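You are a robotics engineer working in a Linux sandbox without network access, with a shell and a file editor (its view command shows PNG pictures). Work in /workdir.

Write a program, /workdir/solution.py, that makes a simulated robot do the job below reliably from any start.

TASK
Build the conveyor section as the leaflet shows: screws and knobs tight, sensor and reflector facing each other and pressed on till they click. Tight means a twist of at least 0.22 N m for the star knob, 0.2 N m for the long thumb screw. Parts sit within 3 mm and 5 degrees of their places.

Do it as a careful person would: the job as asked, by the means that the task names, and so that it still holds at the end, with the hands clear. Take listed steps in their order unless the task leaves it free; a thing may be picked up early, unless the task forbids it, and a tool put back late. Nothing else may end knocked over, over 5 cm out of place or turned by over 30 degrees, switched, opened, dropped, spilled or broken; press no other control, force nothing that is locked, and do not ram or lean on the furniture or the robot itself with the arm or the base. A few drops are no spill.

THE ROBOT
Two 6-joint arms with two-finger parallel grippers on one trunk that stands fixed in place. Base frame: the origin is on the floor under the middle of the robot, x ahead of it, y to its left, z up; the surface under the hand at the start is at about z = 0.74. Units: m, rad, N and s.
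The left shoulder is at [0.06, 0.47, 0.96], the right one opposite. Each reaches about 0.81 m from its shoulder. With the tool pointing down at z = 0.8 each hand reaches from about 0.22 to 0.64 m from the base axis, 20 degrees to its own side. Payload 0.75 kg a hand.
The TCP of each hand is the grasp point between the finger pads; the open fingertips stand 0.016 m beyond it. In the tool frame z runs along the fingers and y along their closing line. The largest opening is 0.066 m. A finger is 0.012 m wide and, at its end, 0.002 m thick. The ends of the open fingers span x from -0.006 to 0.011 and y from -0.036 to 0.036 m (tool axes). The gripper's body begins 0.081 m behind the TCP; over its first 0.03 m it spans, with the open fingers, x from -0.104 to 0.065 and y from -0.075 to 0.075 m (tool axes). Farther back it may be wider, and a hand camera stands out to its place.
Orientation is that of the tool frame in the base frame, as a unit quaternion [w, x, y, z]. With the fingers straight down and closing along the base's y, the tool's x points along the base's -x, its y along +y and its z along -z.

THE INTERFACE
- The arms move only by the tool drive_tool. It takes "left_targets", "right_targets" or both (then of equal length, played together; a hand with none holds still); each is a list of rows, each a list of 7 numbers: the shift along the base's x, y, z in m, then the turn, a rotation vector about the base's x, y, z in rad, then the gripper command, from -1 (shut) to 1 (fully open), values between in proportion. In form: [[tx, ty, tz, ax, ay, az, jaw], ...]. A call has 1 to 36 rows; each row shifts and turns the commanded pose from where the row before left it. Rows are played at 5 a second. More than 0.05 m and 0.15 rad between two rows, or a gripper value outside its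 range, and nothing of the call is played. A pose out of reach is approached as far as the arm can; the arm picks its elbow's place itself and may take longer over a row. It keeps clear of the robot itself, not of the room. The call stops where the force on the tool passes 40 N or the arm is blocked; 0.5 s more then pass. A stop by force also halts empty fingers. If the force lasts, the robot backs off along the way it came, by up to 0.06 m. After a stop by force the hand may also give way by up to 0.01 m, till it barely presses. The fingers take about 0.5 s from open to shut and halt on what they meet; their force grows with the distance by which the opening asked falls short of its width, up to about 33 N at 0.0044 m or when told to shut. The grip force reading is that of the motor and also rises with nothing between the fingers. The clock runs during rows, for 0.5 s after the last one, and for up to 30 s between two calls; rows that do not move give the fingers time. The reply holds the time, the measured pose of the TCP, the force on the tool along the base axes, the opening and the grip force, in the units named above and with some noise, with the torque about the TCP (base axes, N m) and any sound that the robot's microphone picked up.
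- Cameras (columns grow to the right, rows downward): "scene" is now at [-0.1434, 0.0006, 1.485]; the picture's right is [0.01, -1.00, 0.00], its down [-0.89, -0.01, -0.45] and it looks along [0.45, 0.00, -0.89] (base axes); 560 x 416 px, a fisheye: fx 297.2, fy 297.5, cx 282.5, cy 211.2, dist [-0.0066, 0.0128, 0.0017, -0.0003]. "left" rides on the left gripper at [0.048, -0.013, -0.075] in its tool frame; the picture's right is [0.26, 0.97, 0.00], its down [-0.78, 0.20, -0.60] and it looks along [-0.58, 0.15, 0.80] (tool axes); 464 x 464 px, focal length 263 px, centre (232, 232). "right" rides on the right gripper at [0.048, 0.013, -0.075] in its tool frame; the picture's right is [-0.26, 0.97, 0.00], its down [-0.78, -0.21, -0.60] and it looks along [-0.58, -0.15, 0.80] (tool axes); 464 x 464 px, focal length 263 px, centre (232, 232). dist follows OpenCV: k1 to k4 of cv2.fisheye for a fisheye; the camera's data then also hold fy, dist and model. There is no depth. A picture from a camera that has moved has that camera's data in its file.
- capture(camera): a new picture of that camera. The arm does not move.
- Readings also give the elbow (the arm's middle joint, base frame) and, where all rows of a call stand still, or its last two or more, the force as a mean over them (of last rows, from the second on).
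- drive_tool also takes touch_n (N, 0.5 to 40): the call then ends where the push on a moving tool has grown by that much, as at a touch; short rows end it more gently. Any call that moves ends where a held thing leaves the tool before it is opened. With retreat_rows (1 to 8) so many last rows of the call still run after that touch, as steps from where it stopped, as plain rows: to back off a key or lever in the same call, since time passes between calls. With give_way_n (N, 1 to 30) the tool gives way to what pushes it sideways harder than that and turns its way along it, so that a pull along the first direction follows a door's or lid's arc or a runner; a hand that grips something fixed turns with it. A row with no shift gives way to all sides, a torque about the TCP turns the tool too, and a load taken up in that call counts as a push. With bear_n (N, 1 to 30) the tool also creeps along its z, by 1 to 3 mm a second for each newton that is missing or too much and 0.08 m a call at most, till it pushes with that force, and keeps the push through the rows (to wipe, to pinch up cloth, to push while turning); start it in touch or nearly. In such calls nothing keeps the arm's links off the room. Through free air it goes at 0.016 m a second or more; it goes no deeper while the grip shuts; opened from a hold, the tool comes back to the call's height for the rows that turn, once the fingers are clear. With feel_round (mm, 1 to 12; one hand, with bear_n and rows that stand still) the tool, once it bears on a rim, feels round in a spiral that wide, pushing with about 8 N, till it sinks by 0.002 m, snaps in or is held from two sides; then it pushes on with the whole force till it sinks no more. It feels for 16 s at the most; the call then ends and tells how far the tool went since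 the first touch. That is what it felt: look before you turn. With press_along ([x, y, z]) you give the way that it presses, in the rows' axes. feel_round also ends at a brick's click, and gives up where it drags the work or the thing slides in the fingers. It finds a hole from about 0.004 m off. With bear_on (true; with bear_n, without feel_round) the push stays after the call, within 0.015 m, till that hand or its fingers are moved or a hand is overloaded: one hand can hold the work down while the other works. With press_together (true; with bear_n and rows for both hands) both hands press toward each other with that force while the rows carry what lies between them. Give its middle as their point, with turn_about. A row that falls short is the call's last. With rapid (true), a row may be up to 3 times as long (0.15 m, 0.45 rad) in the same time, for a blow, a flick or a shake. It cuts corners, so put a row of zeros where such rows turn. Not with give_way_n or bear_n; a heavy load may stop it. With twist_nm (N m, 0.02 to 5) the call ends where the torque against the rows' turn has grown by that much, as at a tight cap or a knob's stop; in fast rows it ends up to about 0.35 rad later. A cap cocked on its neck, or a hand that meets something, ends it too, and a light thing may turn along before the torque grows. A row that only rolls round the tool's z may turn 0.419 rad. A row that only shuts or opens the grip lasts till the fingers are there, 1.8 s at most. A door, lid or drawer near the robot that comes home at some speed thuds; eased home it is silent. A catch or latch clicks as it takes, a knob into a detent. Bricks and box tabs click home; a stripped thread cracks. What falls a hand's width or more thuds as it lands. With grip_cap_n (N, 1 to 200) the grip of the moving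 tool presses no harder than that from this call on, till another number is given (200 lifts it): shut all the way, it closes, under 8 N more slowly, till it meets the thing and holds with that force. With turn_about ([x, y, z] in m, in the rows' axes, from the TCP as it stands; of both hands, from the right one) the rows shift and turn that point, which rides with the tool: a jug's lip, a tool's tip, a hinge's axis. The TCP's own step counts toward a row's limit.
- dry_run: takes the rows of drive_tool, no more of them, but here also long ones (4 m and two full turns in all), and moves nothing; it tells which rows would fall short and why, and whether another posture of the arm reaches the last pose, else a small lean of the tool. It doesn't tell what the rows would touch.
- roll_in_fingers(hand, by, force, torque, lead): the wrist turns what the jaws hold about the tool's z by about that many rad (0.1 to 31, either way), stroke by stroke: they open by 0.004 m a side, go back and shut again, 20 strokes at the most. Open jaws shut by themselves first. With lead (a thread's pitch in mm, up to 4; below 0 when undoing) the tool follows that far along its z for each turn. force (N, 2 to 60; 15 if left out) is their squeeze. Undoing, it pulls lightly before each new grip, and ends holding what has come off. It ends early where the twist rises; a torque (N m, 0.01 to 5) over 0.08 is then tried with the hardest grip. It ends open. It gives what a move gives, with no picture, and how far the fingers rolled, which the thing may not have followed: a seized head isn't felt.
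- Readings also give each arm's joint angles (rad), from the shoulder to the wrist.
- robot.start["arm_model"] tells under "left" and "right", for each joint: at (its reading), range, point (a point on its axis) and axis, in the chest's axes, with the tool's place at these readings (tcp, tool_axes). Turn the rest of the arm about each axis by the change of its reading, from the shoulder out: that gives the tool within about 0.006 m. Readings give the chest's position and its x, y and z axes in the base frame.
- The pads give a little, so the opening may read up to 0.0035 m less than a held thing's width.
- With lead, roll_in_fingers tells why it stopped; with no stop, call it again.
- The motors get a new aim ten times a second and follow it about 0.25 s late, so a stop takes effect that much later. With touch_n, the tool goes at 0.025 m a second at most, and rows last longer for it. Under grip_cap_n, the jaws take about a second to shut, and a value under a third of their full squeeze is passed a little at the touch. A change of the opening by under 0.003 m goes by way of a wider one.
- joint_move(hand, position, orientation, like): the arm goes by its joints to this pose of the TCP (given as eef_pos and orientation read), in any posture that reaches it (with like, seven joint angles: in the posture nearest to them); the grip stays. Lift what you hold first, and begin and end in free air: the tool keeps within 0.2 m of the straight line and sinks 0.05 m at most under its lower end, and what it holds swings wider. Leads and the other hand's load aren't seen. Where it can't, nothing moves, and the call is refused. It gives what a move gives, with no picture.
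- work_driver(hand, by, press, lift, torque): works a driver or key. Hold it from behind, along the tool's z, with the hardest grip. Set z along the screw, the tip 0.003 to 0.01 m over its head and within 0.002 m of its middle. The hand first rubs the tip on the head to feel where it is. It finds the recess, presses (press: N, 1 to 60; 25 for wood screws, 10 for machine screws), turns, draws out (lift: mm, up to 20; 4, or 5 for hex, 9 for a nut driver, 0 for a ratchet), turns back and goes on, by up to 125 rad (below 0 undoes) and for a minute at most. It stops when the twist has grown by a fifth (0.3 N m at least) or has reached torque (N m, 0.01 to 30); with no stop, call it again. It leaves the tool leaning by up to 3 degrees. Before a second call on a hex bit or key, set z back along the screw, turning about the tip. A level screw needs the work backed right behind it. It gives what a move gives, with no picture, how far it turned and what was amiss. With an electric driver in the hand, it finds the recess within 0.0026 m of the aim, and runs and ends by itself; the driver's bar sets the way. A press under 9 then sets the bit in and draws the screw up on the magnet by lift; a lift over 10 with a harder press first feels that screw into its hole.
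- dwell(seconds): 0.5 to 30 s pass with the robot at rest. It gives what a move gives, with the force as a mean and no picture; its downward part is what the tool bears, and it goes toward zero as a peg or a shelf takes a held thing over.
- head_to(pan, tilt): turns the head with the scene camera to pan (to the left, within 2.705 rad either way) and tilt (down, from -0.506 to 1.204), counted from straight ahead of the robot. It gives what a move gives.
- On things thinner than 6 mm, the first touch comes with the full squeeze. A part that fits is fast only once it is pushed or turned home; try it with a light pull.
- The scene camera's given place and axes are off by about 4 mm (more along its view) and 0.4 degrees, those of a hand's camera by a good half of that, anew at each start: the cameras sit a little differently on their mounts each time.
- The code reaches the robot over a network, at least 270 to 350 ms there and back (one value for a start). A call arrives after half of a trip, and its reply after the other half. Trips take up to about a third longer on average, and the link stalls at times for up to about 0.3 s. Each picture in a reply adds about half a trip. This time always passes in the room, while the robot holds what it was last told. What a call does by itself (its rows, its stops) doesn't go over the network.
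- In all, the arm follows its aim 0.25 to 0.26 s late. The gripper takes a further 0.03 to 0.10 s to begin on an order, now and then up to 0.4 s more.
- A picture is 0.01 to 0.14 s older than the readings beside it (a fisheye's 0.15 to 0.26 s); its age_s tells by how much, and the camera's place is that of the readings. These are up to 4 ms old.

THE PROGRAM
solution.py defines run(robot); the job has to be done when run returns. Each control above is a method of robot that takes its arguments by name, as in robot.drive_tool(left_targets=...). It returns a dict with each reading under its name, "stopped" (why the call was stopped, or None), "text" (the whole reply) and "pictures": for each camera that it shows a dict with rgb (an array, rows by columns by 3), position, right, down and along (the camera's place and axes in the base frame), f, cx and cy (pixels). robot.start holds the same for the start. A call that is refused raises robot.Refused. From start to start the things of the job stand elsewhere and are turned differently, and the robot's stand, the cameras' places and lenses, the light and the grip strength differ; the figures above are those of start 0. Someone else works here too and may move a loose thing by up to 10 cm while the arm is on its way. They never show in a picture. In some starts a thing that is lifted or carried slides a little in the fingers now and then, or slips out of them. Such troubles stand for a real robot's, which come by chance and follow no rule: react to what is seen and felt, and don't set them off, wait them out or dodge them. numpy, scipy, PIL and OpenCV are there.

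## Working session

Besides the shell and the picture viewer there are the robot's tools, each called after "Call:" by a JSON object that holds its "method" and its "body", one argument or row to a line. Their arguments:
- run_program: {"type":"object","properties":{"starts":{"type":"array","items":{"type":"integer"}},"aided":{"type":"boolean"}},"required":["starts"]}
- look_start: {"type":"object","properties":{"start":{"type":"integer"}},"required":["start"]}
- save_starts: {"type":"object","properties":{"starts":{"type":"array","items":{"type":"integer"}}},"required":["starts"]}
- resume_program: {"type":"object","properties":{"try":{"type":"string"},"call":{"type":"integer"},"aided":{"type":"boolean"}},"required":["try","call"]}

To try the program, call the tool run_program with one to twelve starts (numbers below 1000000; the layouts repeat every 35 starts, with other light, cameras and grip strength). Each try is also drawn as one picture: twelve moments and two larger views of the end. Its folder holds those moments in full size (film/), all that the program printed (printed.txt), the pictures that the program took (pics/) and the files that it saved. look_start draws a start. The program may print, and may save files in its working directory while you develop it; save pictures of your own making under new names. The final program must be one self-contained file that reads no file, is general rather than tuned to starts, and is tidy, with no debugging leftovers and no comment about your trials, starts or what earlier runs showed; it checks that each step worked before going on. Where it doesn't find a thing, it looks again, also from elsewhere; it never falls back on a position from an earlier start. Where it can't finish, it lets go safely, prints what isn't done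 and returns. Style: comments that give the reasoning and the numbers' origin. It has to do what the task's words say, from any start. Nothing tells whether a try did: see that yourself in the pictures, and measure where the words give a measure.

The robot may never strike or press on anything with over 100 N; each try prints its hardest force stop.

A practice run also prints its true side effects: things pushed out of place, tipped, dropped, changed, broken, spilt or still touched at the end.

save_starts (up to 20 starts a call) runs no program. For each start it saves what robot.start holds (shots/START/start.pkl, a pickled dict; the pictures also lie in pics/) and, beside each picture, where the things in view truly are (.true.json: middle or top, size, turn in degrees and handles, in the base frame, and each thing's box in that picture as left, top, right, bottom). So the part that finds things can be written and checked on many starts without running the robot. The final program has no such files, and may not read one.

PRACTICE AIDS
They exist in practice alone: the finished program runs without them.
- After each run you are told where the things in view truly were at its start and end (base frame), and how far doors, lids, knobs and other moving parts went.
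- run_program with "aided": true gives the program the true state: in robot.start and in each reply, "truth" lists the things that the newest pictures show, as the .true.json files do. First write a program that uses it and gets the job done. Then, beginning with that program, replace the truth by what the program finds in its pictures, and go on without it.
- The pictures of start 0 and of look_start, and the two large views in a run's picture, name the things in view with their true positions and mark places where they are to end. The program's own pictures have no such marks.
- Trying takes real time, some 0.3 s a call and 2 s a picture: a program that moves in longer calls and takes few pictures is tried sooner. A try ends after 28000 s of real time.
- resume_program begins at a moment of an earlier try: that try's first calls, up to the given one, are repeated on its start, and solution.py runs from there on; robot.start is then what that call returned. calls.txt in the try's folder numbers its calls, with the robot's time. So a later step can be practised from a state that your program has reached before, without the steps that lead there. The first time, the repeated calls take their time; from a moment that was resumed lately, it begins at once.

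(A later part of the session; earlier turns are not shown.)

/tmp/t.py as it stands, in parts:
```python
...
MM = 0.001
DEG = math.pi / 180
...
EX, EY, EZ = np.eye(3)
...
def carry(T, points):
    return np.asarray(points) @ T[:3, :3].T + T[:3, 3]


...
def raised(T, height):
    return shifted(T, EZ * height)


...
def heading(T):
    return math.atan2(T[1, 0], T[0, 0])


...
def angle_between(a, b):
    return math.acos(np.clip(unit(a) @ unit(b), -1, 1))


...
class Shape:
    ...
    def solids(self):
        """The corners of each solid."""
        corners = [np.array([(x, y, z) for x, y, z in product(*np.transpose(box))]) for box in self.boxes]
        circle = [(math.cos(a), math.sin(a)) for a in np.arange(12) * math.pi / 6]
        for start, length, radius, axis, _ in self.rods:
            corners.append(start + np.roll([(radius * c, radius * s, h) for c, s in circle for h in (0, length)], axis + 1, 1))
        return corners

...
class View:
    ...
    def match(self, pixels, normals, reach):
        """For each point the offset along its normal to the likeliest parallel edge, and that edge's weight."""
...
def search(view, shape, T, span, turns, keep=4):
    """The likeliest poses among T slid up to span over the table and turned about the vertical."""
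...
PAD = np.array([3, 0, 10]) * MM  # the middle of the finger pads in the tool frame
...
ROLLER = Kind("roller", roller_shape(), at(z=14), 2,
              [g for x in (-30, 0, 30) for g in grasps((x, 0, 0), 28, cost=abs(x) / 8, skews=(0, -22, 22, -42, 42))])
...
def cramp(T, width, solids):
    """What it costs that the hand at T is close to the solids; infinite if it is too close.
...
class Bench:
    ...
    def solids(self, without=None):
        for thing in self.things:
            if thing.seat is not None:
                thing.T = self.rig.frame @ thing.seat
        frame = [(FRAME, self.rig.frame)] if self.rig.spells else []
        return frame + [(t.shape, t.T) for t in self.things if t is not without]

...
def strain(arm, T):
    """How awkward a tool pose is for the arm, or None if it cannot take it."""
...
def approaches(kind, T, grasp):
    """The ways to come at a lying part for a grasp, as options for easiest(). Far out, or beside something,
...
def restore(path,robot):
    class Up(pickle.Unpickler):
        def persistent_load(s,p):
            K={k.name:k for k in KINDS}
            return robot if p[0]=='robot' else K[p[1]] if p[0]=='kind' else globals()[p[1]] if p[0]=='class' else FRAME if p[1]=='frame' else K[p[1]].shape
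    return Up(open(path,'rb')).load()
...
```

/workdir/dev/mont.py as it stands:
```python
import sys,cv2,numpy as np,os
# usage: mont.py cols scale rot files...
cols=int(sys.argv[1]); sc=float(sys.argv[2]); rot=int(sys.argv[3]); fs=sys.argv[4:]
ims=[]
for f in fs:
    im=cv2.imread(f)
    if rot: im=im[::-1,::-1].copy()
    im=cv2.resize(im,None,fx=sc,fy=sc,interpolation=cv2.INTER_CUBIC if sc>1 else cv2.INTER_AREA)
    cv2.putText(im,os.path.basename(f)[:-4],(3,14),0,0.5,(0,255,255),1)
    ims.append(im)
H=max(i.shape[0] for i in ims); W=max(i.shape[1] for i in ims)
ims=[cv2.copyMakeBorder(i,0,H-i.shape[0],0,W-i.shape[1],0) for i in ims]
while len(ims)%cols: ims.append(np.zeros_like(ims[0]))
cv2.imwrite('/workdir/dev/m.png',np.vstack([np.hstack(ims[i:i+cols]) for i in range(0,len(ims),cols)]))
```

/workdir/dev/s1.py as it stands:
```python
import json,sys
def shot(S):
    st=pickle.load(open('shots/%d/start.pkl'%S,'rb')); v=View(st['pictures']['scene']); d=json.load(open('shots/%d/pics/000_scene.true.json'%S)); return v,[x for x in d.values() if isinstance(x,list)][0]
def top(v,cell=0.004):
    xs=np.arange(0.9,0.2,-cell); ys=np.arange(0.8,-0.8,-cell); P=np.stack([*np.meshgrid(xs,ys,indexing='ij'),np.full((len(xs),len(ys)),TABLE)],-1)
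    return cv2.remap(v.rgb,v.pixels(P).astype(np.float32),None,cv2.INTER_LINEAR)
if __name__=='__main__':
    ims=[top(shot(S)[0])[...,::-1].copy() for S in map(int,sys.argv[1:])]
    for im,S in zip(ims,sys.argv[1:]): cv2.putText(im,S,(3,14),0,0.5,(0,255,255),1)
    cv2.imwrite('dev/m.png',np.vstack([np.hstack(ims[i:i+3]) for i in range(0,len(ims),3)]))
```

```bash
cd /workdir && cat src/p3_parts.py
```

```text
# ---------------------------------------------------------------- the parts
# Sizes (mm) were measured by fitting these outlines to close hand-camera pictures.

SLOTS = [-148 + 50 * k for k in range(6)]  # along the frame, whose x points to the end plate
WALL_Y, WALL_TOP, AXLE_Z = 77, 56, 45.3
GUIDE_PIN, STUD, SENSOR_PIN = -123, -23, 77
STUD_TOP, SENSOR_PIN_TOP = 88, 90
PLATE_TOP, HOLE_X, HOLE_Y = 42, 157, 36


def frame_shape():
    s = Shape(5)
    for m in (-1, 1):
        inner, outer, back = m * 65.8, m * 88, m * 80  # a wall's two faces, and the back of its slots
        s.box((-173, inner, 7.5), (173, outer, 41.3))
        s.box((-173, back, 39), (127, outer, WALL_TOP))
        s.path((173, outer, 7.5), (-173, outer, 7.5), (-173, outer, WALL_TOP), (127, outer, WALL_TOP),
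               (127, outer, 41.3), (173, outer, 41.3), (173, outer, 7.5))
        s.path((127, inner, 7.5), (-173, inner, 7.5), (-173, inner, WALL_TOP), (-173, outer, WALL_TOP))
        s.path((127, inner, 41.3), (127, inner, WALL_TOP), (127, outer, WALL_TOP))
        ends = [-173] + [x + e * 7.5 for x in SLOTS for e in (-1, 1)] + [127]
        for a, b in zip(ends[::2], ends[1::2]):
            s.path((a, inner, WALL_TOP), (b, inner, WALL_TOP))
            s.box((a, inner, 39), (b, outer, WALL_TOP))
            s.box((max(a - 2.8, -173), inner, 39), (min(b + 2.8, 127), outer, 52))
        for x in SLOTS:
            s.path((x - 7.5, back, WALL_TOP), (x + 7.5, back, WALL_TOP))
            s.path((x - 4.7, inner, 41.3), (x + 4.7, inner, 41.3))
            for e in (-1, 1):
                s.path((x + e * 7.5, back, WALL_TOP), (x + e * 7.5, inner, WALL_TOP),
                       (x + e * 4.7, inner, 52), (x + e * 4.7, inner, 41.3))
                s.path((x + e * 4.7, inner, 52), (x + e * 4.7, back, 52))
        for x, top, radius in ((GUIDE_PIN, 76.5, 3.75), (STUD, STUD_TOP, 3.6), (SENSOR_PIN, SENSOR_PIN_TOP, 3.75)):
            s.rod((x, m * WALL_Y, WALL_TOP), top - WALL_TOP - 0.8, radius)
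            s.ring((x, m * WALL_Y, top - 0.5), radius - 0.3)
        s.ring((HOLE_X, m * HOLE_Y, PLATE_TOP), 4)
    for x in (-155, -23):  # cross members
        s.box((x - 12, -66, 9), (x + 12, 66, 25.5))
        for e in (-12, 12):
            for z in (9, 25.5):
                s.path((x + e, -66, z), (x + e, 66, z))
    s.box((127, -67, 9), (173, 67, PLATE_TOP))
    s.path((127, -66, PLATE_TOP), (127, 66, PLATE_TOP))
    s.path((173, -88, PLATE_TOP), (173, 88, PLATE_TOP))
    return s


def roller_shape(half=61, radius=14, axle=3.6, end=78):
    s = Shape(3)
    s.rod((-half, 0, 0), 2 * half, radius, axis=0, rims=(0, 1))
    s.rod((-end, 0, 0), end - half, axle, axis=0, rims=(0,))
    s.rod((half, 0, 0), end - half, axle, axis=0, rims=(1,))
    return s


def rail_shape(half=146, width=11, height=22, hole=4.5, holes_only=False):
    s = Shape(4)
    if not holes_only:
        s.box((-half, -width, 0), (half, width, height), edges=True)
    for x in (-100, 0, 100):
        s.ring((x, 0, height), hole)
    return s


def stop_shape(front=-22, wall=-14, back=14, base=8, half=55.8, top=44, hole=4.3, pad=-26, low=15, high=39, side=51):
    """The end stop, with its origin under the middle between its holes and its bumper toward -x."""
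    s = Shape(3)
    profile = [(front, 0), (front, top), (wall, top), (wall, base), (back, base), (back, 0)]
    s.box((front, -half, 0), (wall, half, top))
    s.box((front, -half, 0), (back, half, base))
    s.box((pad, -side, low), (front + 1, side, high))
    for m in (-1, 1):
        s.path(*[(x, m * half, z) for x, z in profile + profile[:1]])
        s.ring((0, m * HOLE_Y, base), hole)
    for x, z in profile:
        s.path((x, -half, z), (x, half, z))
    s.path((pad, -side, high), (pad, -side, low), (pad, side, low), (pad, side, high))
    return s


def screw_shape(thread=16, neck=57, length=71, core=3.8, shank=6.9, head=12.6):
    """The thumb screw, standing on its tip."""
    s = Shape(2)
    s.rod((0, 0, 0), thread, core, rims=(0,))
    s.rod((0, 0, thread), neck - thread, shank, rims=(0,))
    s.rod((0, 0, neck), length - neck, head, rims=(0, 1))
    return s


def knob_shape(hub=8.7, under=15.4, rim=22.8, top=25, mean=16.96, lobe=2.36, face=0.88, recess=0.32):
    """The star knob, with one of its five lobes toward x. Its top face and recess are smaller stars."""
    s = Shape(3)
    s.rod((0, 0, 0), under, hub, rims=(0,))
    turn = np.linspace(0, 2 * math.pi, 51)
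    star = (mean + lobe * np.cos(5 * turn))[:, None] * np.c_[np.cos(turn), np.sin(turn)]
    for outline, z in ((star, under), (star, rim), (star * face, top), (star[::2] * recess, top)):
        s.path(*[(x, y, z) for x, y in outline])
    for size, low, high in ((1, under, rim), (face, rim, top)):
        s.rod((0, 0, low), high - low, size * (mean - lobe) - 0.3, outline=False)
        for tip in star[:50:10]:
            s.rod((*size * (tip - 6 * unit(tip)), low), high - low, size * 5.8, outline=False)
    return s


def eye_shape(lens, socket=9.9, low=(-9.9, -12, 13.9), high=(9.9, 12, 40.1), bend=1.6):
    """The light sensor or its reflector: a box with rounded edges on a socket. Its red lens or panel faces x,
    like the white arrow on its top."""
    s = Shape(2)
    s.rod((0, 0, 0), low[2] + bend, socket, rims=(0,))
    for axis, along in enumerate(np.eye(3)):
        s.box(low + bend * (1 - along), high - bend * (1 - along))
        for corner in product(*[(low[k] + bend, high[k] - bend)[:1 + (k != axis)] for k in range(3)]):
            s.rod(corner, high[axis] - low[axis] - 2 * bend, bend, axis)
    s.path(*[(x, y, high[2]) for x, y in ((8.4, 0), (-6.1, 7.3), (-6.1, -7.3), (8.4, 0))])
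    if lens:
        s.rod((high[0], 0, 28.2), 2, 6.3, axis=0, rims=(0, 1))
    else:
        s.box((0, -9.65, 17.6), (11.3, 9.65, 37.6))
        s.path(*[(11.3, m * 9.65, z) for m, z in ((-1, 17.6), (1, 17.6), (1, 37.6), (-1, 37.6), (-1, 17.6))])
    return s


def block_shape():
    s = Shape(4)
    s.box((-60, -25, 0), (60, 25, 20), edges=True)
    for x in (-35, 35):
        s.ring((x, 0, 20), 4.3)
    return s


def leaflet_shape():
    """An A3 board, with its origin in the middle of its lower edge."""
    s = Shape(10)
    s.box((0, -210, 0), (6, 210, 297))
    s.path((0, -210, 0), (0, 210, 0), (0, 210, 297), (0, -210, 297), (0, -210, 0))
    return s


FRAME = frame_shape()
PAD = np.array([3, 0, 10]) * MM  # the middle of the finger pads in the tool frame


class Kind:
    """A kind of thing: how it looks, lies and is gripped.

    rest: its pose when it lies on the table at x = y = yaw = 0.
    turns: how many like poses it has in a full turn on the table."""

    def __init__(self, name, shape, rest, turns, grasps=()):
        self.name, self.shape, self.rest, self.turns = name, shape, rest, turns
        self.lobes = range(-32, 33, 8) if turns == 5 else [0]  # turns to try where only its outline tells them apart
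        self.grasps = sorted(grasps, key=lambda g: g.cost + (g.lean / 34) ** 2)  # the likeliest first

    def freedom(self, span):
        """The prior for fitting it as it lies. A screw may rest on its tip or on its shoulder."""
        rise, tilt = (1.5, 2) if self is SCREW else (0.7, 0.3)
        return spread((span / MM, span / MM, rise), (tilt, tilt, 20))

    def rests(self, T):
        """The heights at which it may lie: a roller in its rack is 8 mm higher than one on the table."""
        if self is ROLLER and T[2, 3] < TABLE + 0.03 and abs(T[2, 0]) < 0.05:
            return [at_height(T, TABLE + z * MM) for z in (22, 14)]
        return [T]

    def lying(self, x, y, yaw):
        """Its pose on the table with its middle over x, y."""
        T = flat(0, 0, yaw) @ self.rest
        return shifted(T, np.r_[[x, y] - carry(T, self.shape.middle)[:2], 0])

    def alike(self, T):
        """Poses that come to the same as T, since the part is round or alike at both ends."""
        if self is ROLLER:
            return [S for end in spins(T, EZ, (0, 180)) for S in spins(end, EX, range(-42, 43, 6))]
        return spins(T, EZ, range(0, 360, {SCREW: 12, KNOB: 30, RAIL: 180}.get(self, 360)))


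# tool: the tool's pose in the part's frame. skews: by how many degrees the open fingers may come at it askew.
Grasp = namedtuple("Grasp", "tool width cost lean skews")


def grasps(point, width, yaws=(0, 180), leans=range(-60, 43, 6), cost=0.0, skews=(0,)):
    """Grasps with this point (mm) between the pads. The tool points along the part's -z, turned by
    each yaw and then leant about its closing line by each lean (degrees)."""
    turns = [(rot(EZ * yaw * DEG) @ DOWN @ rot(EY * lean * DEG), lean) for yaw in yaws for lean in leans]
    return [Grasp(pose(R, np.array(point) * MM - R @ PAD), width * MM, cost, lean, skews) for R, lean in turns]


ROLLER = Kind("roller", roller_shape(), at(z=14), 2,
              [g for x in (-30, 0, 30) for g in grasps((x, 0, 0), 28, cost=abs(x) / 8, skews=(0, -22, 22, -42, 42))])
RAIL = Kind("guide rail", rail_shape(), at(), 2,
            [g for x in (-30, -15, 0, 15, 30) for g in grasps((x, 0, 13), 22, cost=abs(x) / 25)])
STOP = Kind("end stop", stop_shape(), at(), 1, grasps((-20, 0, 33), 12, (90, 270), skews=(0, -20, 20, -40, 40)))
# The screw lies on its head's rim and its tip. It is gripped with the camera on the tip's side.
SCREW = Kind("thumb screw", screw_shape(), at(z=3.5, R=rot(EY * 82 * DEG)), 1,
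             grasps((0, 0, 64), 25, [0], range(-106, -39, 6))
             + grasps((-2, 0, 34), 14, [0], range(-124, -63, 6), 1.5, (0, -25, 25, -45, 45)))
# The knob is gripped with its axis on the tool's, so that the wrist alone can turn it.
KNOB = Kind("star knob", knob_shape(), at(), 5, grasps((-3, 0, 19.5), 35, [0]))
EYE_GRASPS = (grasps((0, 0, 30), 24, skews=(0, -12, 12))
              + grasps((0, 0, 34), 21, (90, 270), cost=0.3, skews=(0, -12, 12)))
SENSOR = Kind("light sensor", eye_shape(lens=True), at(), 1, EYE_GRASPS)
REFLECTOR = Kind("reflector", eye_shape(lens=False), at(), 1, EYE_GRASPS)
BASE = Kind("frame", FRAME, at(), 1)
BLOCK = Kind("wooden block", block_shape(), at(), 2)
LEAFLET = Kind("leaflet", leaflet_shape(), at(z=5, R=rot(EY * 30 * DEG)), 1)

# How many there are of each kind, and the merit (see Overview) that parts true finds from false ones.
STOCK = {RAIL: (2, 0.33), STOP: (1, 0.25), BLOCK: (1, 0.24), ROLLER: (6, 0.22),
         SENSOR: (1, 0.1), REFLECTOR: (1, 0.17), SCREW: (2, 0.22), KNOB: (2, 0.24)}


class Thing:
    """Something on the bench. seat is its pose in the frame's axes, while it rests on the frame."""

    def __init__(self, kind, T):
        self.kind, self.shape, self.name, self.T, self.seat = kind, kind.shape, kind.name, T, None
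        self.doubtful = False  # it was found in an odd pose, and no grip has yet borne that out
        self.caught = self.tight = False  # of a thread

    @property
    def centre(self):
        return carry(self.T, self.shape.middle)
```

```bash
cd /workdir && cat dev/rp.py; python3 dev/rp.py 036_start1039 250 265 left | cut -c1-250; python3 dev/mont.py 3 0.6 0 runs/036_start1039/v/00{1,2,3}.jpg; sed -n 214,226p runs/033_start1039/log.txt | cut -c1-170
```

```text
import sys,re
f,a,b=sys.argv[1],int(sys.argv[2]),int(sys.argv[3]); side=sys.argv[4]
for blk in open(f'/workdir/runs/{f}/replies.txt').read().split('\n#'):
    m=re.match(r'#?(\d+) (\w+) (.*)',blk)
    if m and a<=int(m[1])<=b:
        g=lambda k:(re.search(k+r': (.*)',blk) or [0,''])[1]
        lines=blk.split('\n')
        extra=[l[:110] for l in lines[1:] if not re.match(r'(t|left_|right_|chest|head pan)',l) and l.strip()]
        print(m[1],m[2],m[3][:50] if m[2]!='joint_move' else '',g(r'\nt'),g(side+'_eef_pos'),'F',g(side+'_wrist_force'),'w',g(side+'_gripper_width'),'q6',g(side+'_joint angles').split(',')[-1],*extra)
251 drive_tool {'left_targets': 33} 515.3 [0.7399, 0.3984, 0.8009] F [-11.3, 0.6, 1.4] w 0.0521 q6  -1.934] left joints allow a turn about the tool's z of: [1.047, -4.887]
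253 drive_tool {'left_targets': 1} 517.2 [0.7393, 0.4024, 0.8004] F [7.6, -1.8, -1.5] w 0.0521 q6  -1.932] left joints allow a turn about the tool's z of: [1.047, -4.887]
254 drive_tool {'left_targets': 1} 518.2 [0.7401, 0.3994, 0.8007] F [-2.4, 0.2, -1.2] w 0.0521 q6  -1.932] left joints allow a turn about the tool's z of: [1.047, -4.887]
255 drive_tool {'left_targets': 1} 519.3 [0.7399, 0.4, 0.8046] F [12.6, -1.3, -3.3] w 0.0521 q6  -1.932] left joints allow a turn about the tool's z of: [1.047, -4.887]
256 drive_tool {'left_targets': 1} 520.4 [0.7408, 0.4014, 0.802] F [-11.5, 1.3, 1.5] w 0.0521 q6  -1.93] left joints allow a turn about the tool's z of: [1.047, -4.887]
257 drive_tool {'left_targets': 6} 522.4 [0.7402, 0.4008, 0.767] F [-9.7, 0.9, 3.0] w 0.0521 q6  -1.927] left joints allow a turn about the tool's z of: [1.047, -4.887]
258 drive_tool {'left_targets': 1} 523.7 [0.7416, 0.4002, 0.7677] F [-2.4, 0.5, 1.8] w 0.0321 q6  -1.927] left joints allow a turn about the tool's z of: [1.047, -4.887]
259 drive_tool {'left_targets': 1} 524.7 [0.7422, 0.4, 0.7625] F [-7.1, -0.3, 3.5] w 0.0325 q6  -1.927] left joints allow a turn about the tool's z of: [1.047, -4.887]
260 drive_tool {'left_targets': 1} 526.0 [0.7422, 0.4005, 0.7622] F [-9.7, 1.3, 4.3] w 0.0268 q6  -1.913] left joints allow a turn about the tool's z of: [1.047, -4.887]
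261 drive_tool {'left_targets': 5} 527.8 [0.7419, 0.4, 0.7815] F [7.9, -0.9, -2.8] w 0.0 q6  -1.925] left joints allow a turn about the tool's z of: [1.047, -4.887]
263 joint_move  529.3 [0.7419, 0.3994, 0.7815] F [1.3, 0.0, -1.1] w 0.0 q6  -1.925] stopped (left hand): the held thing left the tool; the commanded pose is now the measured one
264 joint_move  530.4 [0.7406, 0.3996, 0.7806] F [-5.6, 0.9, 0.5] w 0.0 q6  -1.925]
265 drive_tool {'left_targets': 1} 532.9 [0.7408, 0.3996, 0.7808] F [1.5, -0.5, -0.7] w 0.0391 q6  -1.925] left joints allow a turn about the tool's z of: [1.047, -4.887]
== checkpoint 244 fitting the roller 6 t=492
 496.8 p75 roller left score 0.65 n 146 [-0.1  0.3  0.2  0.  -0.   0.1]
shift roller [0.38 0.68 0.75] 0 left 6.04 29
 514.2 p76 roller left score 0.74 n 98 [ 0.   0.6  0.1  0.  -0.   0.1]
  grip 0.1 of 28.0 [ 4.9  1.2  6.5 -0.4 -1.   0.3]
TROUBLE fitting the roller 6 the grip on the roller closed to 0 mm
== checkpoint 263 fitting the roller 6 t=530
 534.5 p77 roller left score 0.21 n 147 [12.  -2.4  7.6  0.  -0.  -7. ]
 537.2 p78 stock left score 0.00 n 0 None
   merit 2.64 roller [0.76 0.4 ] score 0.62
   merit 0.00 roller [0.82 0.28] score 0.48
TROUBLE fitting the roller 6 the roller is no longer where it was
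== checkpoint 272 fitting the roller 6 t=545
```

View /workdir/dev/m.png

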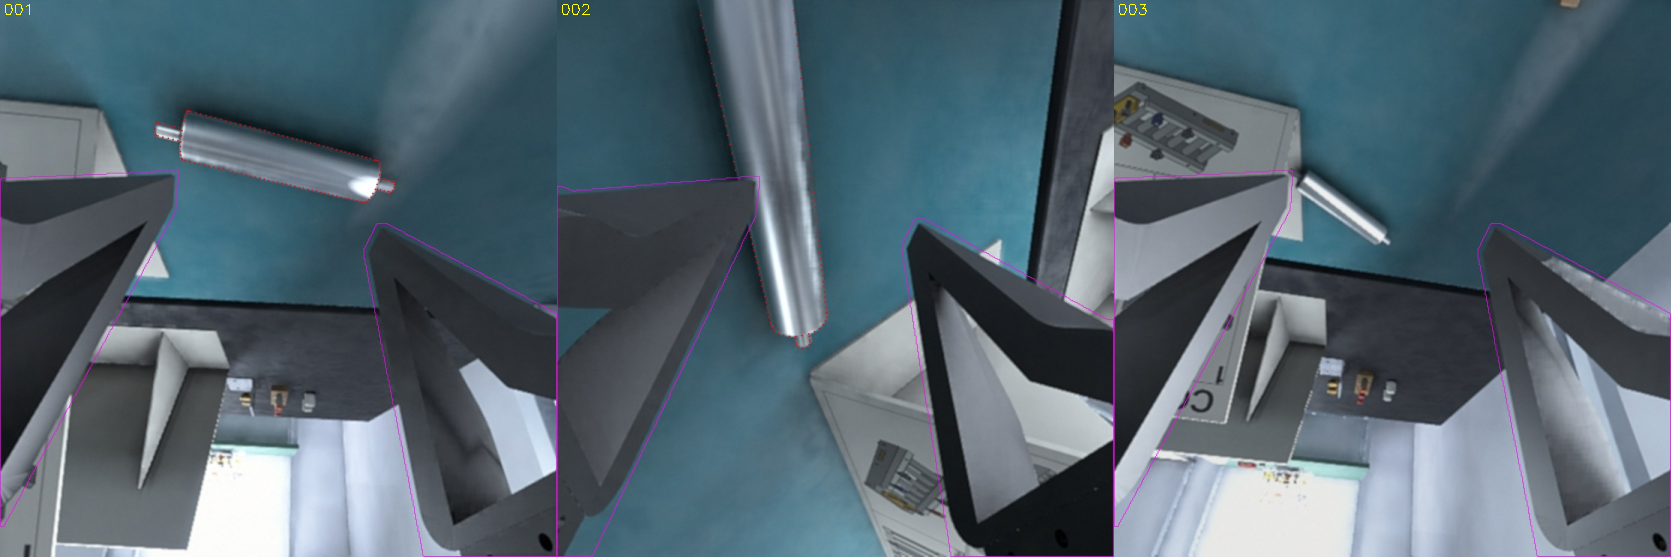

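```bash
cd /workdir && cat dev/off.py | head -40; cat > /tmp/x.py <<'E'
class R: 
    start={}; Refused=Exception
job=restore('/workdir/runs/033_start1039/ck244.pkl',R())
t=[t for t in job.things if t.kind is ROLLER and t.seat is None][0]
print(t.T[:3,3],heading(t.T)/DEG)
arm=job.arms[0]; solids=job.solids(t)+[(t.shape,t.T)]
out=[]
for g in ROLLER.grasps:
    opts=approaches(ROLLER,t.T,g)
    keys=[(r,s,sp) for r in range(-36,37,6) for s in g.skews for sp in (12,7)]
    for (T,op,c),k in zip(opts,keys):
        a=strain(arm,T); b=strain(arm,raised(T,.035))
        if a is None or b is None: continue
        cr=cramp(T,op,solids)
        if cr<9: out.append((max(a,b)+c+cr+g.cost,k,g.lean,carry(g.tool,PAD)[0]/MM,math.asin(abs(T[2,1]))/DEG,angle_between(T[:3,2],-EZ)/DEG,max(a,b),c,cr))
for o in sorted(out,key=lambda o:o[0])[:40]: print('%.2f'%o[0],o[1],'lean',o[2],'x %.0f tilt %.0f total %.0f strain %.2f c %.2f cramp %.2f'%o[3:])
E
cat src/p*.py dev/dbg.py /tmp/x.py > /tmp/t.py; python3 /tmp/t.py; grep -h "grip .* of 28" runs/03[23]*/log.txt | awk '{print $2}' | sort -n | uniq -c
```

```text
import sys,json
exec(open('dev/s1.py').read().split("def top")[0])
Arm.told_joints=lambda s: np.zeros(6)
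class FakeRobot:
    Refused=KeyError; start={}
def offline(S):
    v,tr=shot(S); job=Job(FakeRobot()); fr=[t for t in tr if t['name']=='conveyor frame'][0]
    F=flat(*fr['centre'][:2],fr['yaw']*DEG); job.rig.spells=[dict(pose=F)]
    job.things=truth_things(tr); o=Overview(v)
    cells=GRID[o.bare]; x0=np.percentile(cells[:,0],0.1); y0,y1=np.percentile(cells[:,1],[0.1,99.9])
    bench=(GRID[...,0]>x0+.004)&(GRID[...,1]>y0+.004)&(GRID[...,1]<y1-.004); job.top=bench
    job.blocked=lambda: ~bench
    ls,LT,bs,BT={**pickle.load(open('dev/fixa.pkl','rb')),**pickle.load(open('dev/fixb.pkl','rb'))}[S]
    if S==17: LT=flat(F[0,3]+0.17,F[1,3]-0.03,0)@LEAFLET.rest
    job.things+=[Thing(LEAFLET,LT),Thing(BLOCK,BT)]
    job.places=leaflet_places(int(np.sign(F[0,1])))
    return job,(x0,y0,y1)
def picture(job,label=''):
    im=np.zeros((*GRID.shape[:2],3),np.uint8); im[job.top]=(90,70,20)
    for (s,T),c in zip(job.solids(),[(150,150,150)]+[{RAIL:(255,255,255),ROLLER:(200,200,120),STOP:(0,220,220),BLOCK:(60,120,180),SENSOR:(255,0,0),REFLECTOR:(0,100,255),LEAFLET:(120,120,160),KNOB:(0,0,0),SCREW:(0,0,200)}[t.kind] for t in job.things]): im[cells_under([(s,T)])]=c
    for a in job.arms: im[np.abs(np.linalg.norm(GRID-a.shoulder[:2],axis=2)-0.582)<0.002]=(0,160,0)
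    im=im[::-1,::-1][40:].copy(); cv2.putText(im,label,(3,14),0,0.5,(0,255,255),1); return im
if __name__=='__main__' and sys.argv[1]=='bench':
    for S in range(35):
        job,b=offline(S); print(S,np.round(b,3),job.rig.frame[:2,3],len(job.things))
[0.74 0.4  0.75] 76.60335351060205
3.11 (-36, 0, 12) lean 0 x 0 tilt 36 total 36 strain 1.43 c 1.19 cramp 0.49
3.15 (-36, 0, 12) lean 0 x 0 tilt 36 total 36 strain 1.48 c 1.19 cramp 0.49
3.16 (-36, 0, 12) lean -6 x 0 tilt 36 total 36 strain 1.35 c 1.26 cramp 0.54
3.17 (-36, 0, 12) lean 6 x 0 tilt 36 total 36 strain 1.37 c 1.26 cramp 0.54
3.36 (-36, 0, 12) lean 12 x 0 tilt 36 total 38 strain 1.44 c 1.33 cramp 0.58
3.41 (-36, 0, 12) lean -12 x 0 tilt 36 total 38 strain 1.49 c 1.33 cramp 0.58
3.73 (-36, 0, 12) lean -6 x 0 tilt 36 total 36 strain 1.93 c 1.26 cramp 0.54
3.77 (-36, 0, 12) lean 6 x 0 tilt 36 total 36 strain 1.96 c 1.26 cramp 0.54
3.79 (-36, 0, 12) lean 18 x 0 tilt 36 total 40 strain 1.80 c 1.39 cramp 0.60
3.84 (-36, 0, 12) lean -18 x 0 tilt 36 total 40 strain 1.85 c 1.39 cramp 0.60
4.60 (-30, 0, 12) lean 6 x 0 tilt 30 total 31 strain 3.23 c 0.97 cramp 0.40
4.66 (-30, 0, 12) lean -6 x 0 tilt 30 total 31 strain 3.29 c 0.97 cramp 0.41
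4.74 (-36, 0, 12) lean -24 x 0 tilt 36 total 42 strain 2.69 c 1.43 cramp 0.62
4.79 (-30, 0, 12) lean -12 x 0 tilt 30 total 32 strain 3.34 c 1.04 cramp 0.41
4.84 (-36, 0, 12) lean 24 x 0 tilt 36 total 42 strain 2.79 c 1.43 cramp 0.62
4.85 (-30, 0, 12) lean 12 x 0 tilt 30 total 32 strain 3.41 c 1.04 cramp 0.40
5.12 (-36, 0, 12) lean -12 x 0 tilt 36 total 38 strain 3.21 c 1.33 cramp 0.58
5.36 (-30, 0, 7) lean 6 x 0 tilt 30 total 31 strain 3.31 c 1.42 cramp 0.63
5.44 (-30, 0, 7) lean -6 x 0 tilt 30 total 31 strain 3.37 c 1.42 cramp 0.65
5.47 (-36, 0, 12) lean 12 x 0 tilt 36 total 38 strain 3.56 c 1.33 cramp 0.58
5.60 (-30, 0, 7) lean -12 x 0 tilt 30 total 32 strain 3.42 c 1.49 cramp 0.69
5.79 (-30, -22, 12) lean -24 x 0 tilt 30 total 38 strain 1.42 c 3.80 cramp 0.57
5.81 (-30, -22, 12) lean -18 x 0 tilt 30 total 35 strain 1.49 c 3.80 cramp 0.52
5.81 (-30, -22, 12) lean 24 x 0 tilt 30 total 38 strain 1.46 c 3.80 cramp 0.55
5.81 (-30, -22, 12) lean 18 x 0 tilt 30 total 35 strain 1.51 c 3.80 cramp 0.50
6.10 (-30, -22, 12) lean -30 x 0 tilt 30 total 41 strain 1.69 c 3.80 cramp 0.60
6.17 (-36, 22, 12) lean 0 x 0 tilt 36 total 36 strain 1.68 c 3.80 cramp 0.69
6.19 (-36, 22, 12) lean 0 x 0 tilt 36 total 36 strain 1.70 c 3.80 cramp 0.69
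6.35 (-30, -22, 7) lean -18 x 0 tilt 30 total 35 strain 1.51 c 4.36 cramp 0.49
6.37 (-30, -22, 7) lean -24 x 0 tilt 30 total 38 strain 1.43 c 4.40 cramp 0.53
6.37 (-36, 22, 7) lean -6 x 0 tilt 36 total 36 strain 1.31 c 4.50 cramp 0.56
6.39 (-30, -22, 7) lean 18 x 0 tilt 30 total 35 strain 1.52 c 4.36 cramp 0.51
6.42 (-30, -22, 7) lean 24 x 0 tilt 30 total 38 strain 1.47 c 4.40 cramp 0.55
6.44 (-36, -22, 7) lean -12 x 0 tilt 36 total 38 strain 1.33 c 4.50 cramp 0.60
6.45 (-30, -22, 12) lean 12 x 0 tilt 30 total 32 strain 2.20 c 3.80 cramp 0.44
6.46 (-36, 22, 7) lean -12 x 0 tilt 36 total 38 strain 1.36 c 4.50 cramp 0.60
6.47 (-36, 22, 7) lean 6 x 0 tilt 36 total 36 strain 1.39 c 4.50 cramp 0.58
6.50 (-36, 22, 7) lean 12 x 0 tilt 36 total 38 strain 1.38 c 4.50 cramp 0.62
6.55 (-36, -22, 7) lean -18 x 0 tilt 36 total 40 strain 1.41 c 4.50 cramp 0.64
6.57 (-30, -22, 12) lean -36 x 0 tilt 30 total 46 strain 2.14 c 3.80 cramp 0.63
      1 0.1
      1 24.0
      1 24.4
      1 25.4
      2 26.3
      4 26.4
      4 26.5
      3 26.6
      7 26.7
     17 26.8
     23 26.9
     22 27.0
     35 27.1
     19 27.2
     10 27.3
      5 27.4
      1 27.5
      1 27.6
```

```bash
cd /workdir && grep -E "slid\?|grip |TROUBLE" runs/033_start1039/log.txt | cut -c1-110 | head -50; grep -B6 -A4 -E "grip (24.0|24.4|25.4|26.3|26.4) of 28" runs/03[23]*/log.txt | grep -E "grip|plan|shift|TROUBLE" | cut -c1-150; sed -n '/^#260 /,/^#263 /p' runs/036_start1039/replies.txt | grep -E "^#|left_(gripper|finger|ft|wrist)|heard|stopped"
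```

```text
  grip 21.4 of 22.0 [-0.8  1.5 -0.1  0.1  0.2 -0.1]
   slid? 0.88 0.88 162 [-0.1  0.  -0.2 -0.2  0.  -0.1]
   slid? 0.86 0.85 159 [ 0.1 -0.3 -1.  -0.1  0.3 -0.1]
  grip 21.6 of 22.0 [-0.4  0.7 -0.8  0.1  0.1  0.1]
   slid? 0.85 0.87 161 [ 0.1 -0.1  0.3 -0.1  0.3  0. ]
   slid? 0.85 0.88 160 [ 0.1 -0.3 -0.1 -0.1  0.4  0. ]
  grip 27.3 of 28.0 [-1.1  0.4  0.3 -0.2 -0.  -0.4]
   slid? 0.70 0.70 79 [ 0.8 -0.  -0.   0.   0.   0. ]
   slid? 0.80 0.81 80 [-0.4 -0.   0.2  0.   0.4  0. ]
   slid? 0.81 0.82 80 [-0.5 -0.   0.2  0.   0.5  0. ]
  grip 27.1 of 28.0 [-0.7  0.3  0.2 -0.  -0.1 -0. ]
   slid? 0.69 0.69 80 [-0.3 -0.  -0.3 -0.   0.  -0.1]
   slid? 0.78 0.80 80 [-0.1 -0.  -0.8 -0.   0.3 -0.1]
   slid? 0.78 0.80 79 [ 0.1 -0.  -0.9 -0.   0.2 -0.1]
  grip 27.2 of 28.0 [ 0.5  0.3  0.5 -0.  -0.1  0.1]
   slid? 0.71 0.73 79 [ 0.1 -0.  -0.7 -0.   0.2 -0.1]
   slid? 0.81 0.82 80 [-0.5  0.   0.2  0.   0.4 -0.1]
   slid? 0.74 0.80 82 [-1.5  0.3  1.1 -0.   0.1 -0. ]
  grip 26.8 of 28.0 [ 0.5 -0.6 -0.4 -0.1 -0.2 -0.3]
   slid? 0.73 0.76 78 [-0.8  0.  -0.2 -0.   0.4 -0.1]
   slid? 0.73 0.75 79 [-1.3  0.1  0.1 -0.   0.4 -0.1]
   slid? 0.75 0.76 79 [-1.2  0.1  0.  -0.   0.3 -0.1]
  grip 27.2 of 28.0 [-0.   0.6 -0.8  0.2  0.2 -0.1]
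   slid? 0.66 0.68 81 [-1.3 -0.1  0.2 -0.   0.2 -0.2]
   slid? 0.72 0.73 81 [-0.8  0.  -0.1 -0.   0.  -0.1]
   slid? 0.73 0.73 81 [-0.7  0.  -0.1 -0.   0.  -0.1]
  grip 0.1 of 28.0 [ 4.9  1.2  6.5 -0.4 -1.   0.3]
TROUBLE fitting the roller 6 the grip on the roller closed to 0 mm
TROUBLE fitting the roller 6 the roller is no longer where it was
  grip 24.4 of 28.0 [ 1.3 -2.5  2.9 -0.4 -0.5 -0. ]
TROUBLE fitting the roller 6 the roller slipped out of the fingers
TROUBLE fitting the roller 6 neither hand can bring the roller to its place
TROUBLE fitting the roller 6 neither hand can bring the roller to its place
TROUBLE fitting the roller 6 neither hand can bring the roller to its place
runs/032_start1020/log.txt-plan roller right 0.45 0 40
runs/032_start1020/log.txt:  grip 26.4 of 28.0 [ 2.6 -1.1  1.1 -0.   0.  -0.2]
runs/032_start1020/log.txt-plan roller left 0.55 -6 40
runs/032_start1020/log.txt:  grip 26.3 of 28.0 [ 8.  -0.4  8.3 -0.4 -1.3  0.3]
runs/032_start1022/log.txt-plan roller left 0.99 -6 40
runs/032_start1022/log.txt:  grip 26.4 of 28.0 [-1.3  0.7 -1.9  0.   0.1  0.1]
runs/032_start1027/log.txt-plan roller left 0.11 0 40
runs/032_start1027/log.txt:  grip 25.4 of 28.0 [-0.8  0.3 -1.2  0.1 -0.2  0.5]
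runs/033_start1032/log.txt-plan roller left 0.47 0 40
runs/033_start1032/log.txt:  grip 26.4 of 28.0 [ 0.6 -0.9  0.6 -0.1  0.1  0.1]
runs/033_start1034/log.txt-plan roller left 1.36 -6 40
runs/033_start1034/log.txt:  grip 26.4 of 28.0 [ 1.5  0.2  0.7 -0.1 -0.4  0.2]
runs/033_start1036/log.txt-plan roller left 2.48 -6 40
runs/033_start1036/log.txt:  grip 24.0 of 28.0 [ 1.7 -0.4  7.1  0.1 -0.5 -0.2]
runs/033_start1036/log.txt-TROUBLE fitting the roller 6 the roller slipped out of the fingers
runs/033_start1038/log.txt-plan roller left 0.79 0 40
runs/033_start1038/log.txt:  grip 26.3 of 28.0 [-0.8  0.5  0.1 -0.   0.  -0.4]
runs/033_start1039/log.txt-TROUBLE fitting the roller 6 the roller is no longer where it was
runs/033_start1039/log.txt-shift roller [0.38 0.68 0.75] 0 left 7.61 37
runs/033_start1039/log.txt:  grip 24.4 of 28.0 [ 1.3 -2.5  2.9 -0.4 -0.5 -0. ]
runs/033_start1039/log.txt-TROUBLE fitting the roller 6 the roller slipped out of the fingers
#260 drive_tool {'left_targets': 1}
left_wrist_force: [-9.7, 1.3, 4.3]
left_ft_torque: [-0.11, -0.04, -0.05]
left_gripper_width: 0.0268
left_finger_force: 21.7
#261 drive_tool {'left_targets': 5}
left_wrist_force: [7.9, -0.9, -2.8]
left_ft_torque: [-0.03, -0.04, 0.01]
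left_gripper_width: 0.0
left_finger_force: 16.1
#263 joint_move {'hand': 'left', 'position': [0.748913674797607, 0.3987768750306595, 0.8039432942212319], 'orientation': [np.float64(0.16271447618963814), np.float64(0.8240760501669898), np.float64(0.4728910497675018), np.float64(0.26607652626508543)], 'like': [0.11847827733544368, 1.0476008957665692, 0.0, 0.8403599161853764, -0.09198548404077726, 0.623244199870928, -1.9239745065134437]}
```

```bash
cd /workdir && python3 - <<'E'
import json,glob,re
for S in range(35):
    f=glob.glob(f'shots/{S}/pics/*scene*.true.json')
    if not f: continue
    tr=json.load(open(f[0])); tr=tr if isinstance(tr,list) else tr.get('things',tr)
    for t in tr:
        if 'roller' in t['name'] and t['centre'][2]<0.758:
            x,y=t['centre'][:2]; m=1 if y>0 else -1
            import math
            az=math.degrees(math.atan2(y-0.47*m,x-0.06)); off=abs((t['yaw']-az+90)%180-90)
            print(S,round(x,3),round(y,3),'reach %.3f off-radial %.0f'%(math.hypot(x-0.06,y-0.47*m),off))
E
```

```text
0 0.694 0.317 reach 0.652 off-radial 43
1 0.441 0.246 reach 0.442 off-radial 32
6 0.727 0.402 reach 0.670 off-radial 54
8 0.75 0.4 reach 0.694 off-radial 82
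11 0.697 0.482 reach 0.637 off-radial 73
12 0.722 0.455 reach 0.662 off-radial 43
13 0.656 0.45 reach 0.596 off-radial 79
14 0.702 0.463 reach 0.642 off-radial 39
14 0.527 0.404 reach 0.472 off-radial 10
17 0.697 0.402 reach 0.641 off-radial 80
17 0.415 0.238 reach 0.424 off-radial 57
18 0.726 0.44 reach 0.667 off-radial 80
21 0.726 0.443 reach 0.667 off-radial 76
23 0.269 0.413 reach 0.217 off-radial 77
23 0.715 0.421 reach 0.657 off-radial 87
24 0.747 0.402 reach 0.690 off-radial 83
25 0.498 0.183 reach 0.524 off-radial 6
26 0.373 0.323 reach 0.346 off-radial 18
32 0.748 0.455 reach 0.688 off-radial 69
33 0.475 0.303 reach 0.447 off-radial 15
```

```bash
cd /workdir && python3 - <<'E'
import re,glob
for f in ['033_start1039','033_start1036','032_start1027','033_start1033']:
    out=[];prev=None
    for blk in open(f'runs/{f}/replies.txt').read().split('\n#'):
        m=re.match(r'#?(\d+) (\w+) (.*)',blk)
        if not m or 'left_gripper_width' not in blk: continue
        w=float(re.search(r'left_gripper_width: (.*)',blk)[1]); F=float(re.search(r'left_finger_force: (.*)',blk)[1])
        if prev and prev[0]>0.03 and 0.0235<w<0.0285: out.append([(int(m[1]),w*1000,F)])
        elif out and len(out[-1])==1 and out[-1][0][0]+1==int(m[1]): out[-1].append((w*1000,F))
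        prev=(w,F)
    print(f,' | '.join('#%d %.1f %.0f'%o[0]+(' > %.1f %.0f'%o[1] if len(o)>1 else '') for o in out))
E
grep -n "def raised\|def shifted\|def at_height" -A3 src/p1_math.py
```

```text
033_start1039 #124 27.3 22 > 27.3 22 | #150 27.1 22 > 27.1 22 | #176 27.2 22 > 27.2 22 | #202 26.8 22 > 26.8 22 | #228 27.2 22 > 27.2 22 | #287 24.4 22 > 0.0 16
033_start1036 #166 27.1 33 > 27.1 33 | #194 26.9 33 > 26.9 33 | #220 27.2 33 > 27.2 33 | #244 26.7 32 > 26.7 33 | #268 27.1 32 > 27.1 33 | #295 24.0 33 > 0.0 26 | #313 26.6 33 > 26.6 33
032_start1027 #125 26.5 33 > 26.5 33 | #151 26.7 33 > 26.7 33 | #192 26.9 33 > 26.9 33 | #229 25.4 33 > 25.4 34
033_start1033 #200 23.9 21 > 22.9 21 | #233 27.0 22 > 27.0 21 | #257 27.3 21 > 27.3 21 | #284 27.2 21 > 27.2 20 | #308 27.6 21 > 27.6 21 | #331 27.1 21 > 27.1 21 | #355 27.2 21 > 27.2 21 | #468 25.1 21 > 25.1 21 | #518 25.0 21 > 25.0 21 | #526 25.2 21 > 25.2 21 | #533 25.2 21 > 25.2 21 | #541 24.7 21 > 24.7 21 | #549 24.5 21 > 24.5 21 | #555 24.5 21 > 24.5 21 | #562 24.5 21 > 24.5 21 | #569 24.5 21 > 24.5 21 | #586 24.7 21 > 24.7 21 | #593 24.7 21 > 24.7 21 | #600 25.0 21 > 25.0 21 | #607 25.2 20 > 25.2 21 | #613 25.0 21 > 25.0 20 | #620 24.9 21 > 24.9 21 | #627 24.7 21 > 24.7 21 | #635 24.9 21 > 24.9 21
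52:def shifted(T, step):
53-    return pose(T[:3, :3], T[:3, 3] + step)
54-
55-
56:def raised(T, height):
57-    return shifted(T, EZ * height)
58-
59-
60:def at_height(T, z):
61-    return raised(T, z - T[2, 3])
62-
63-
```

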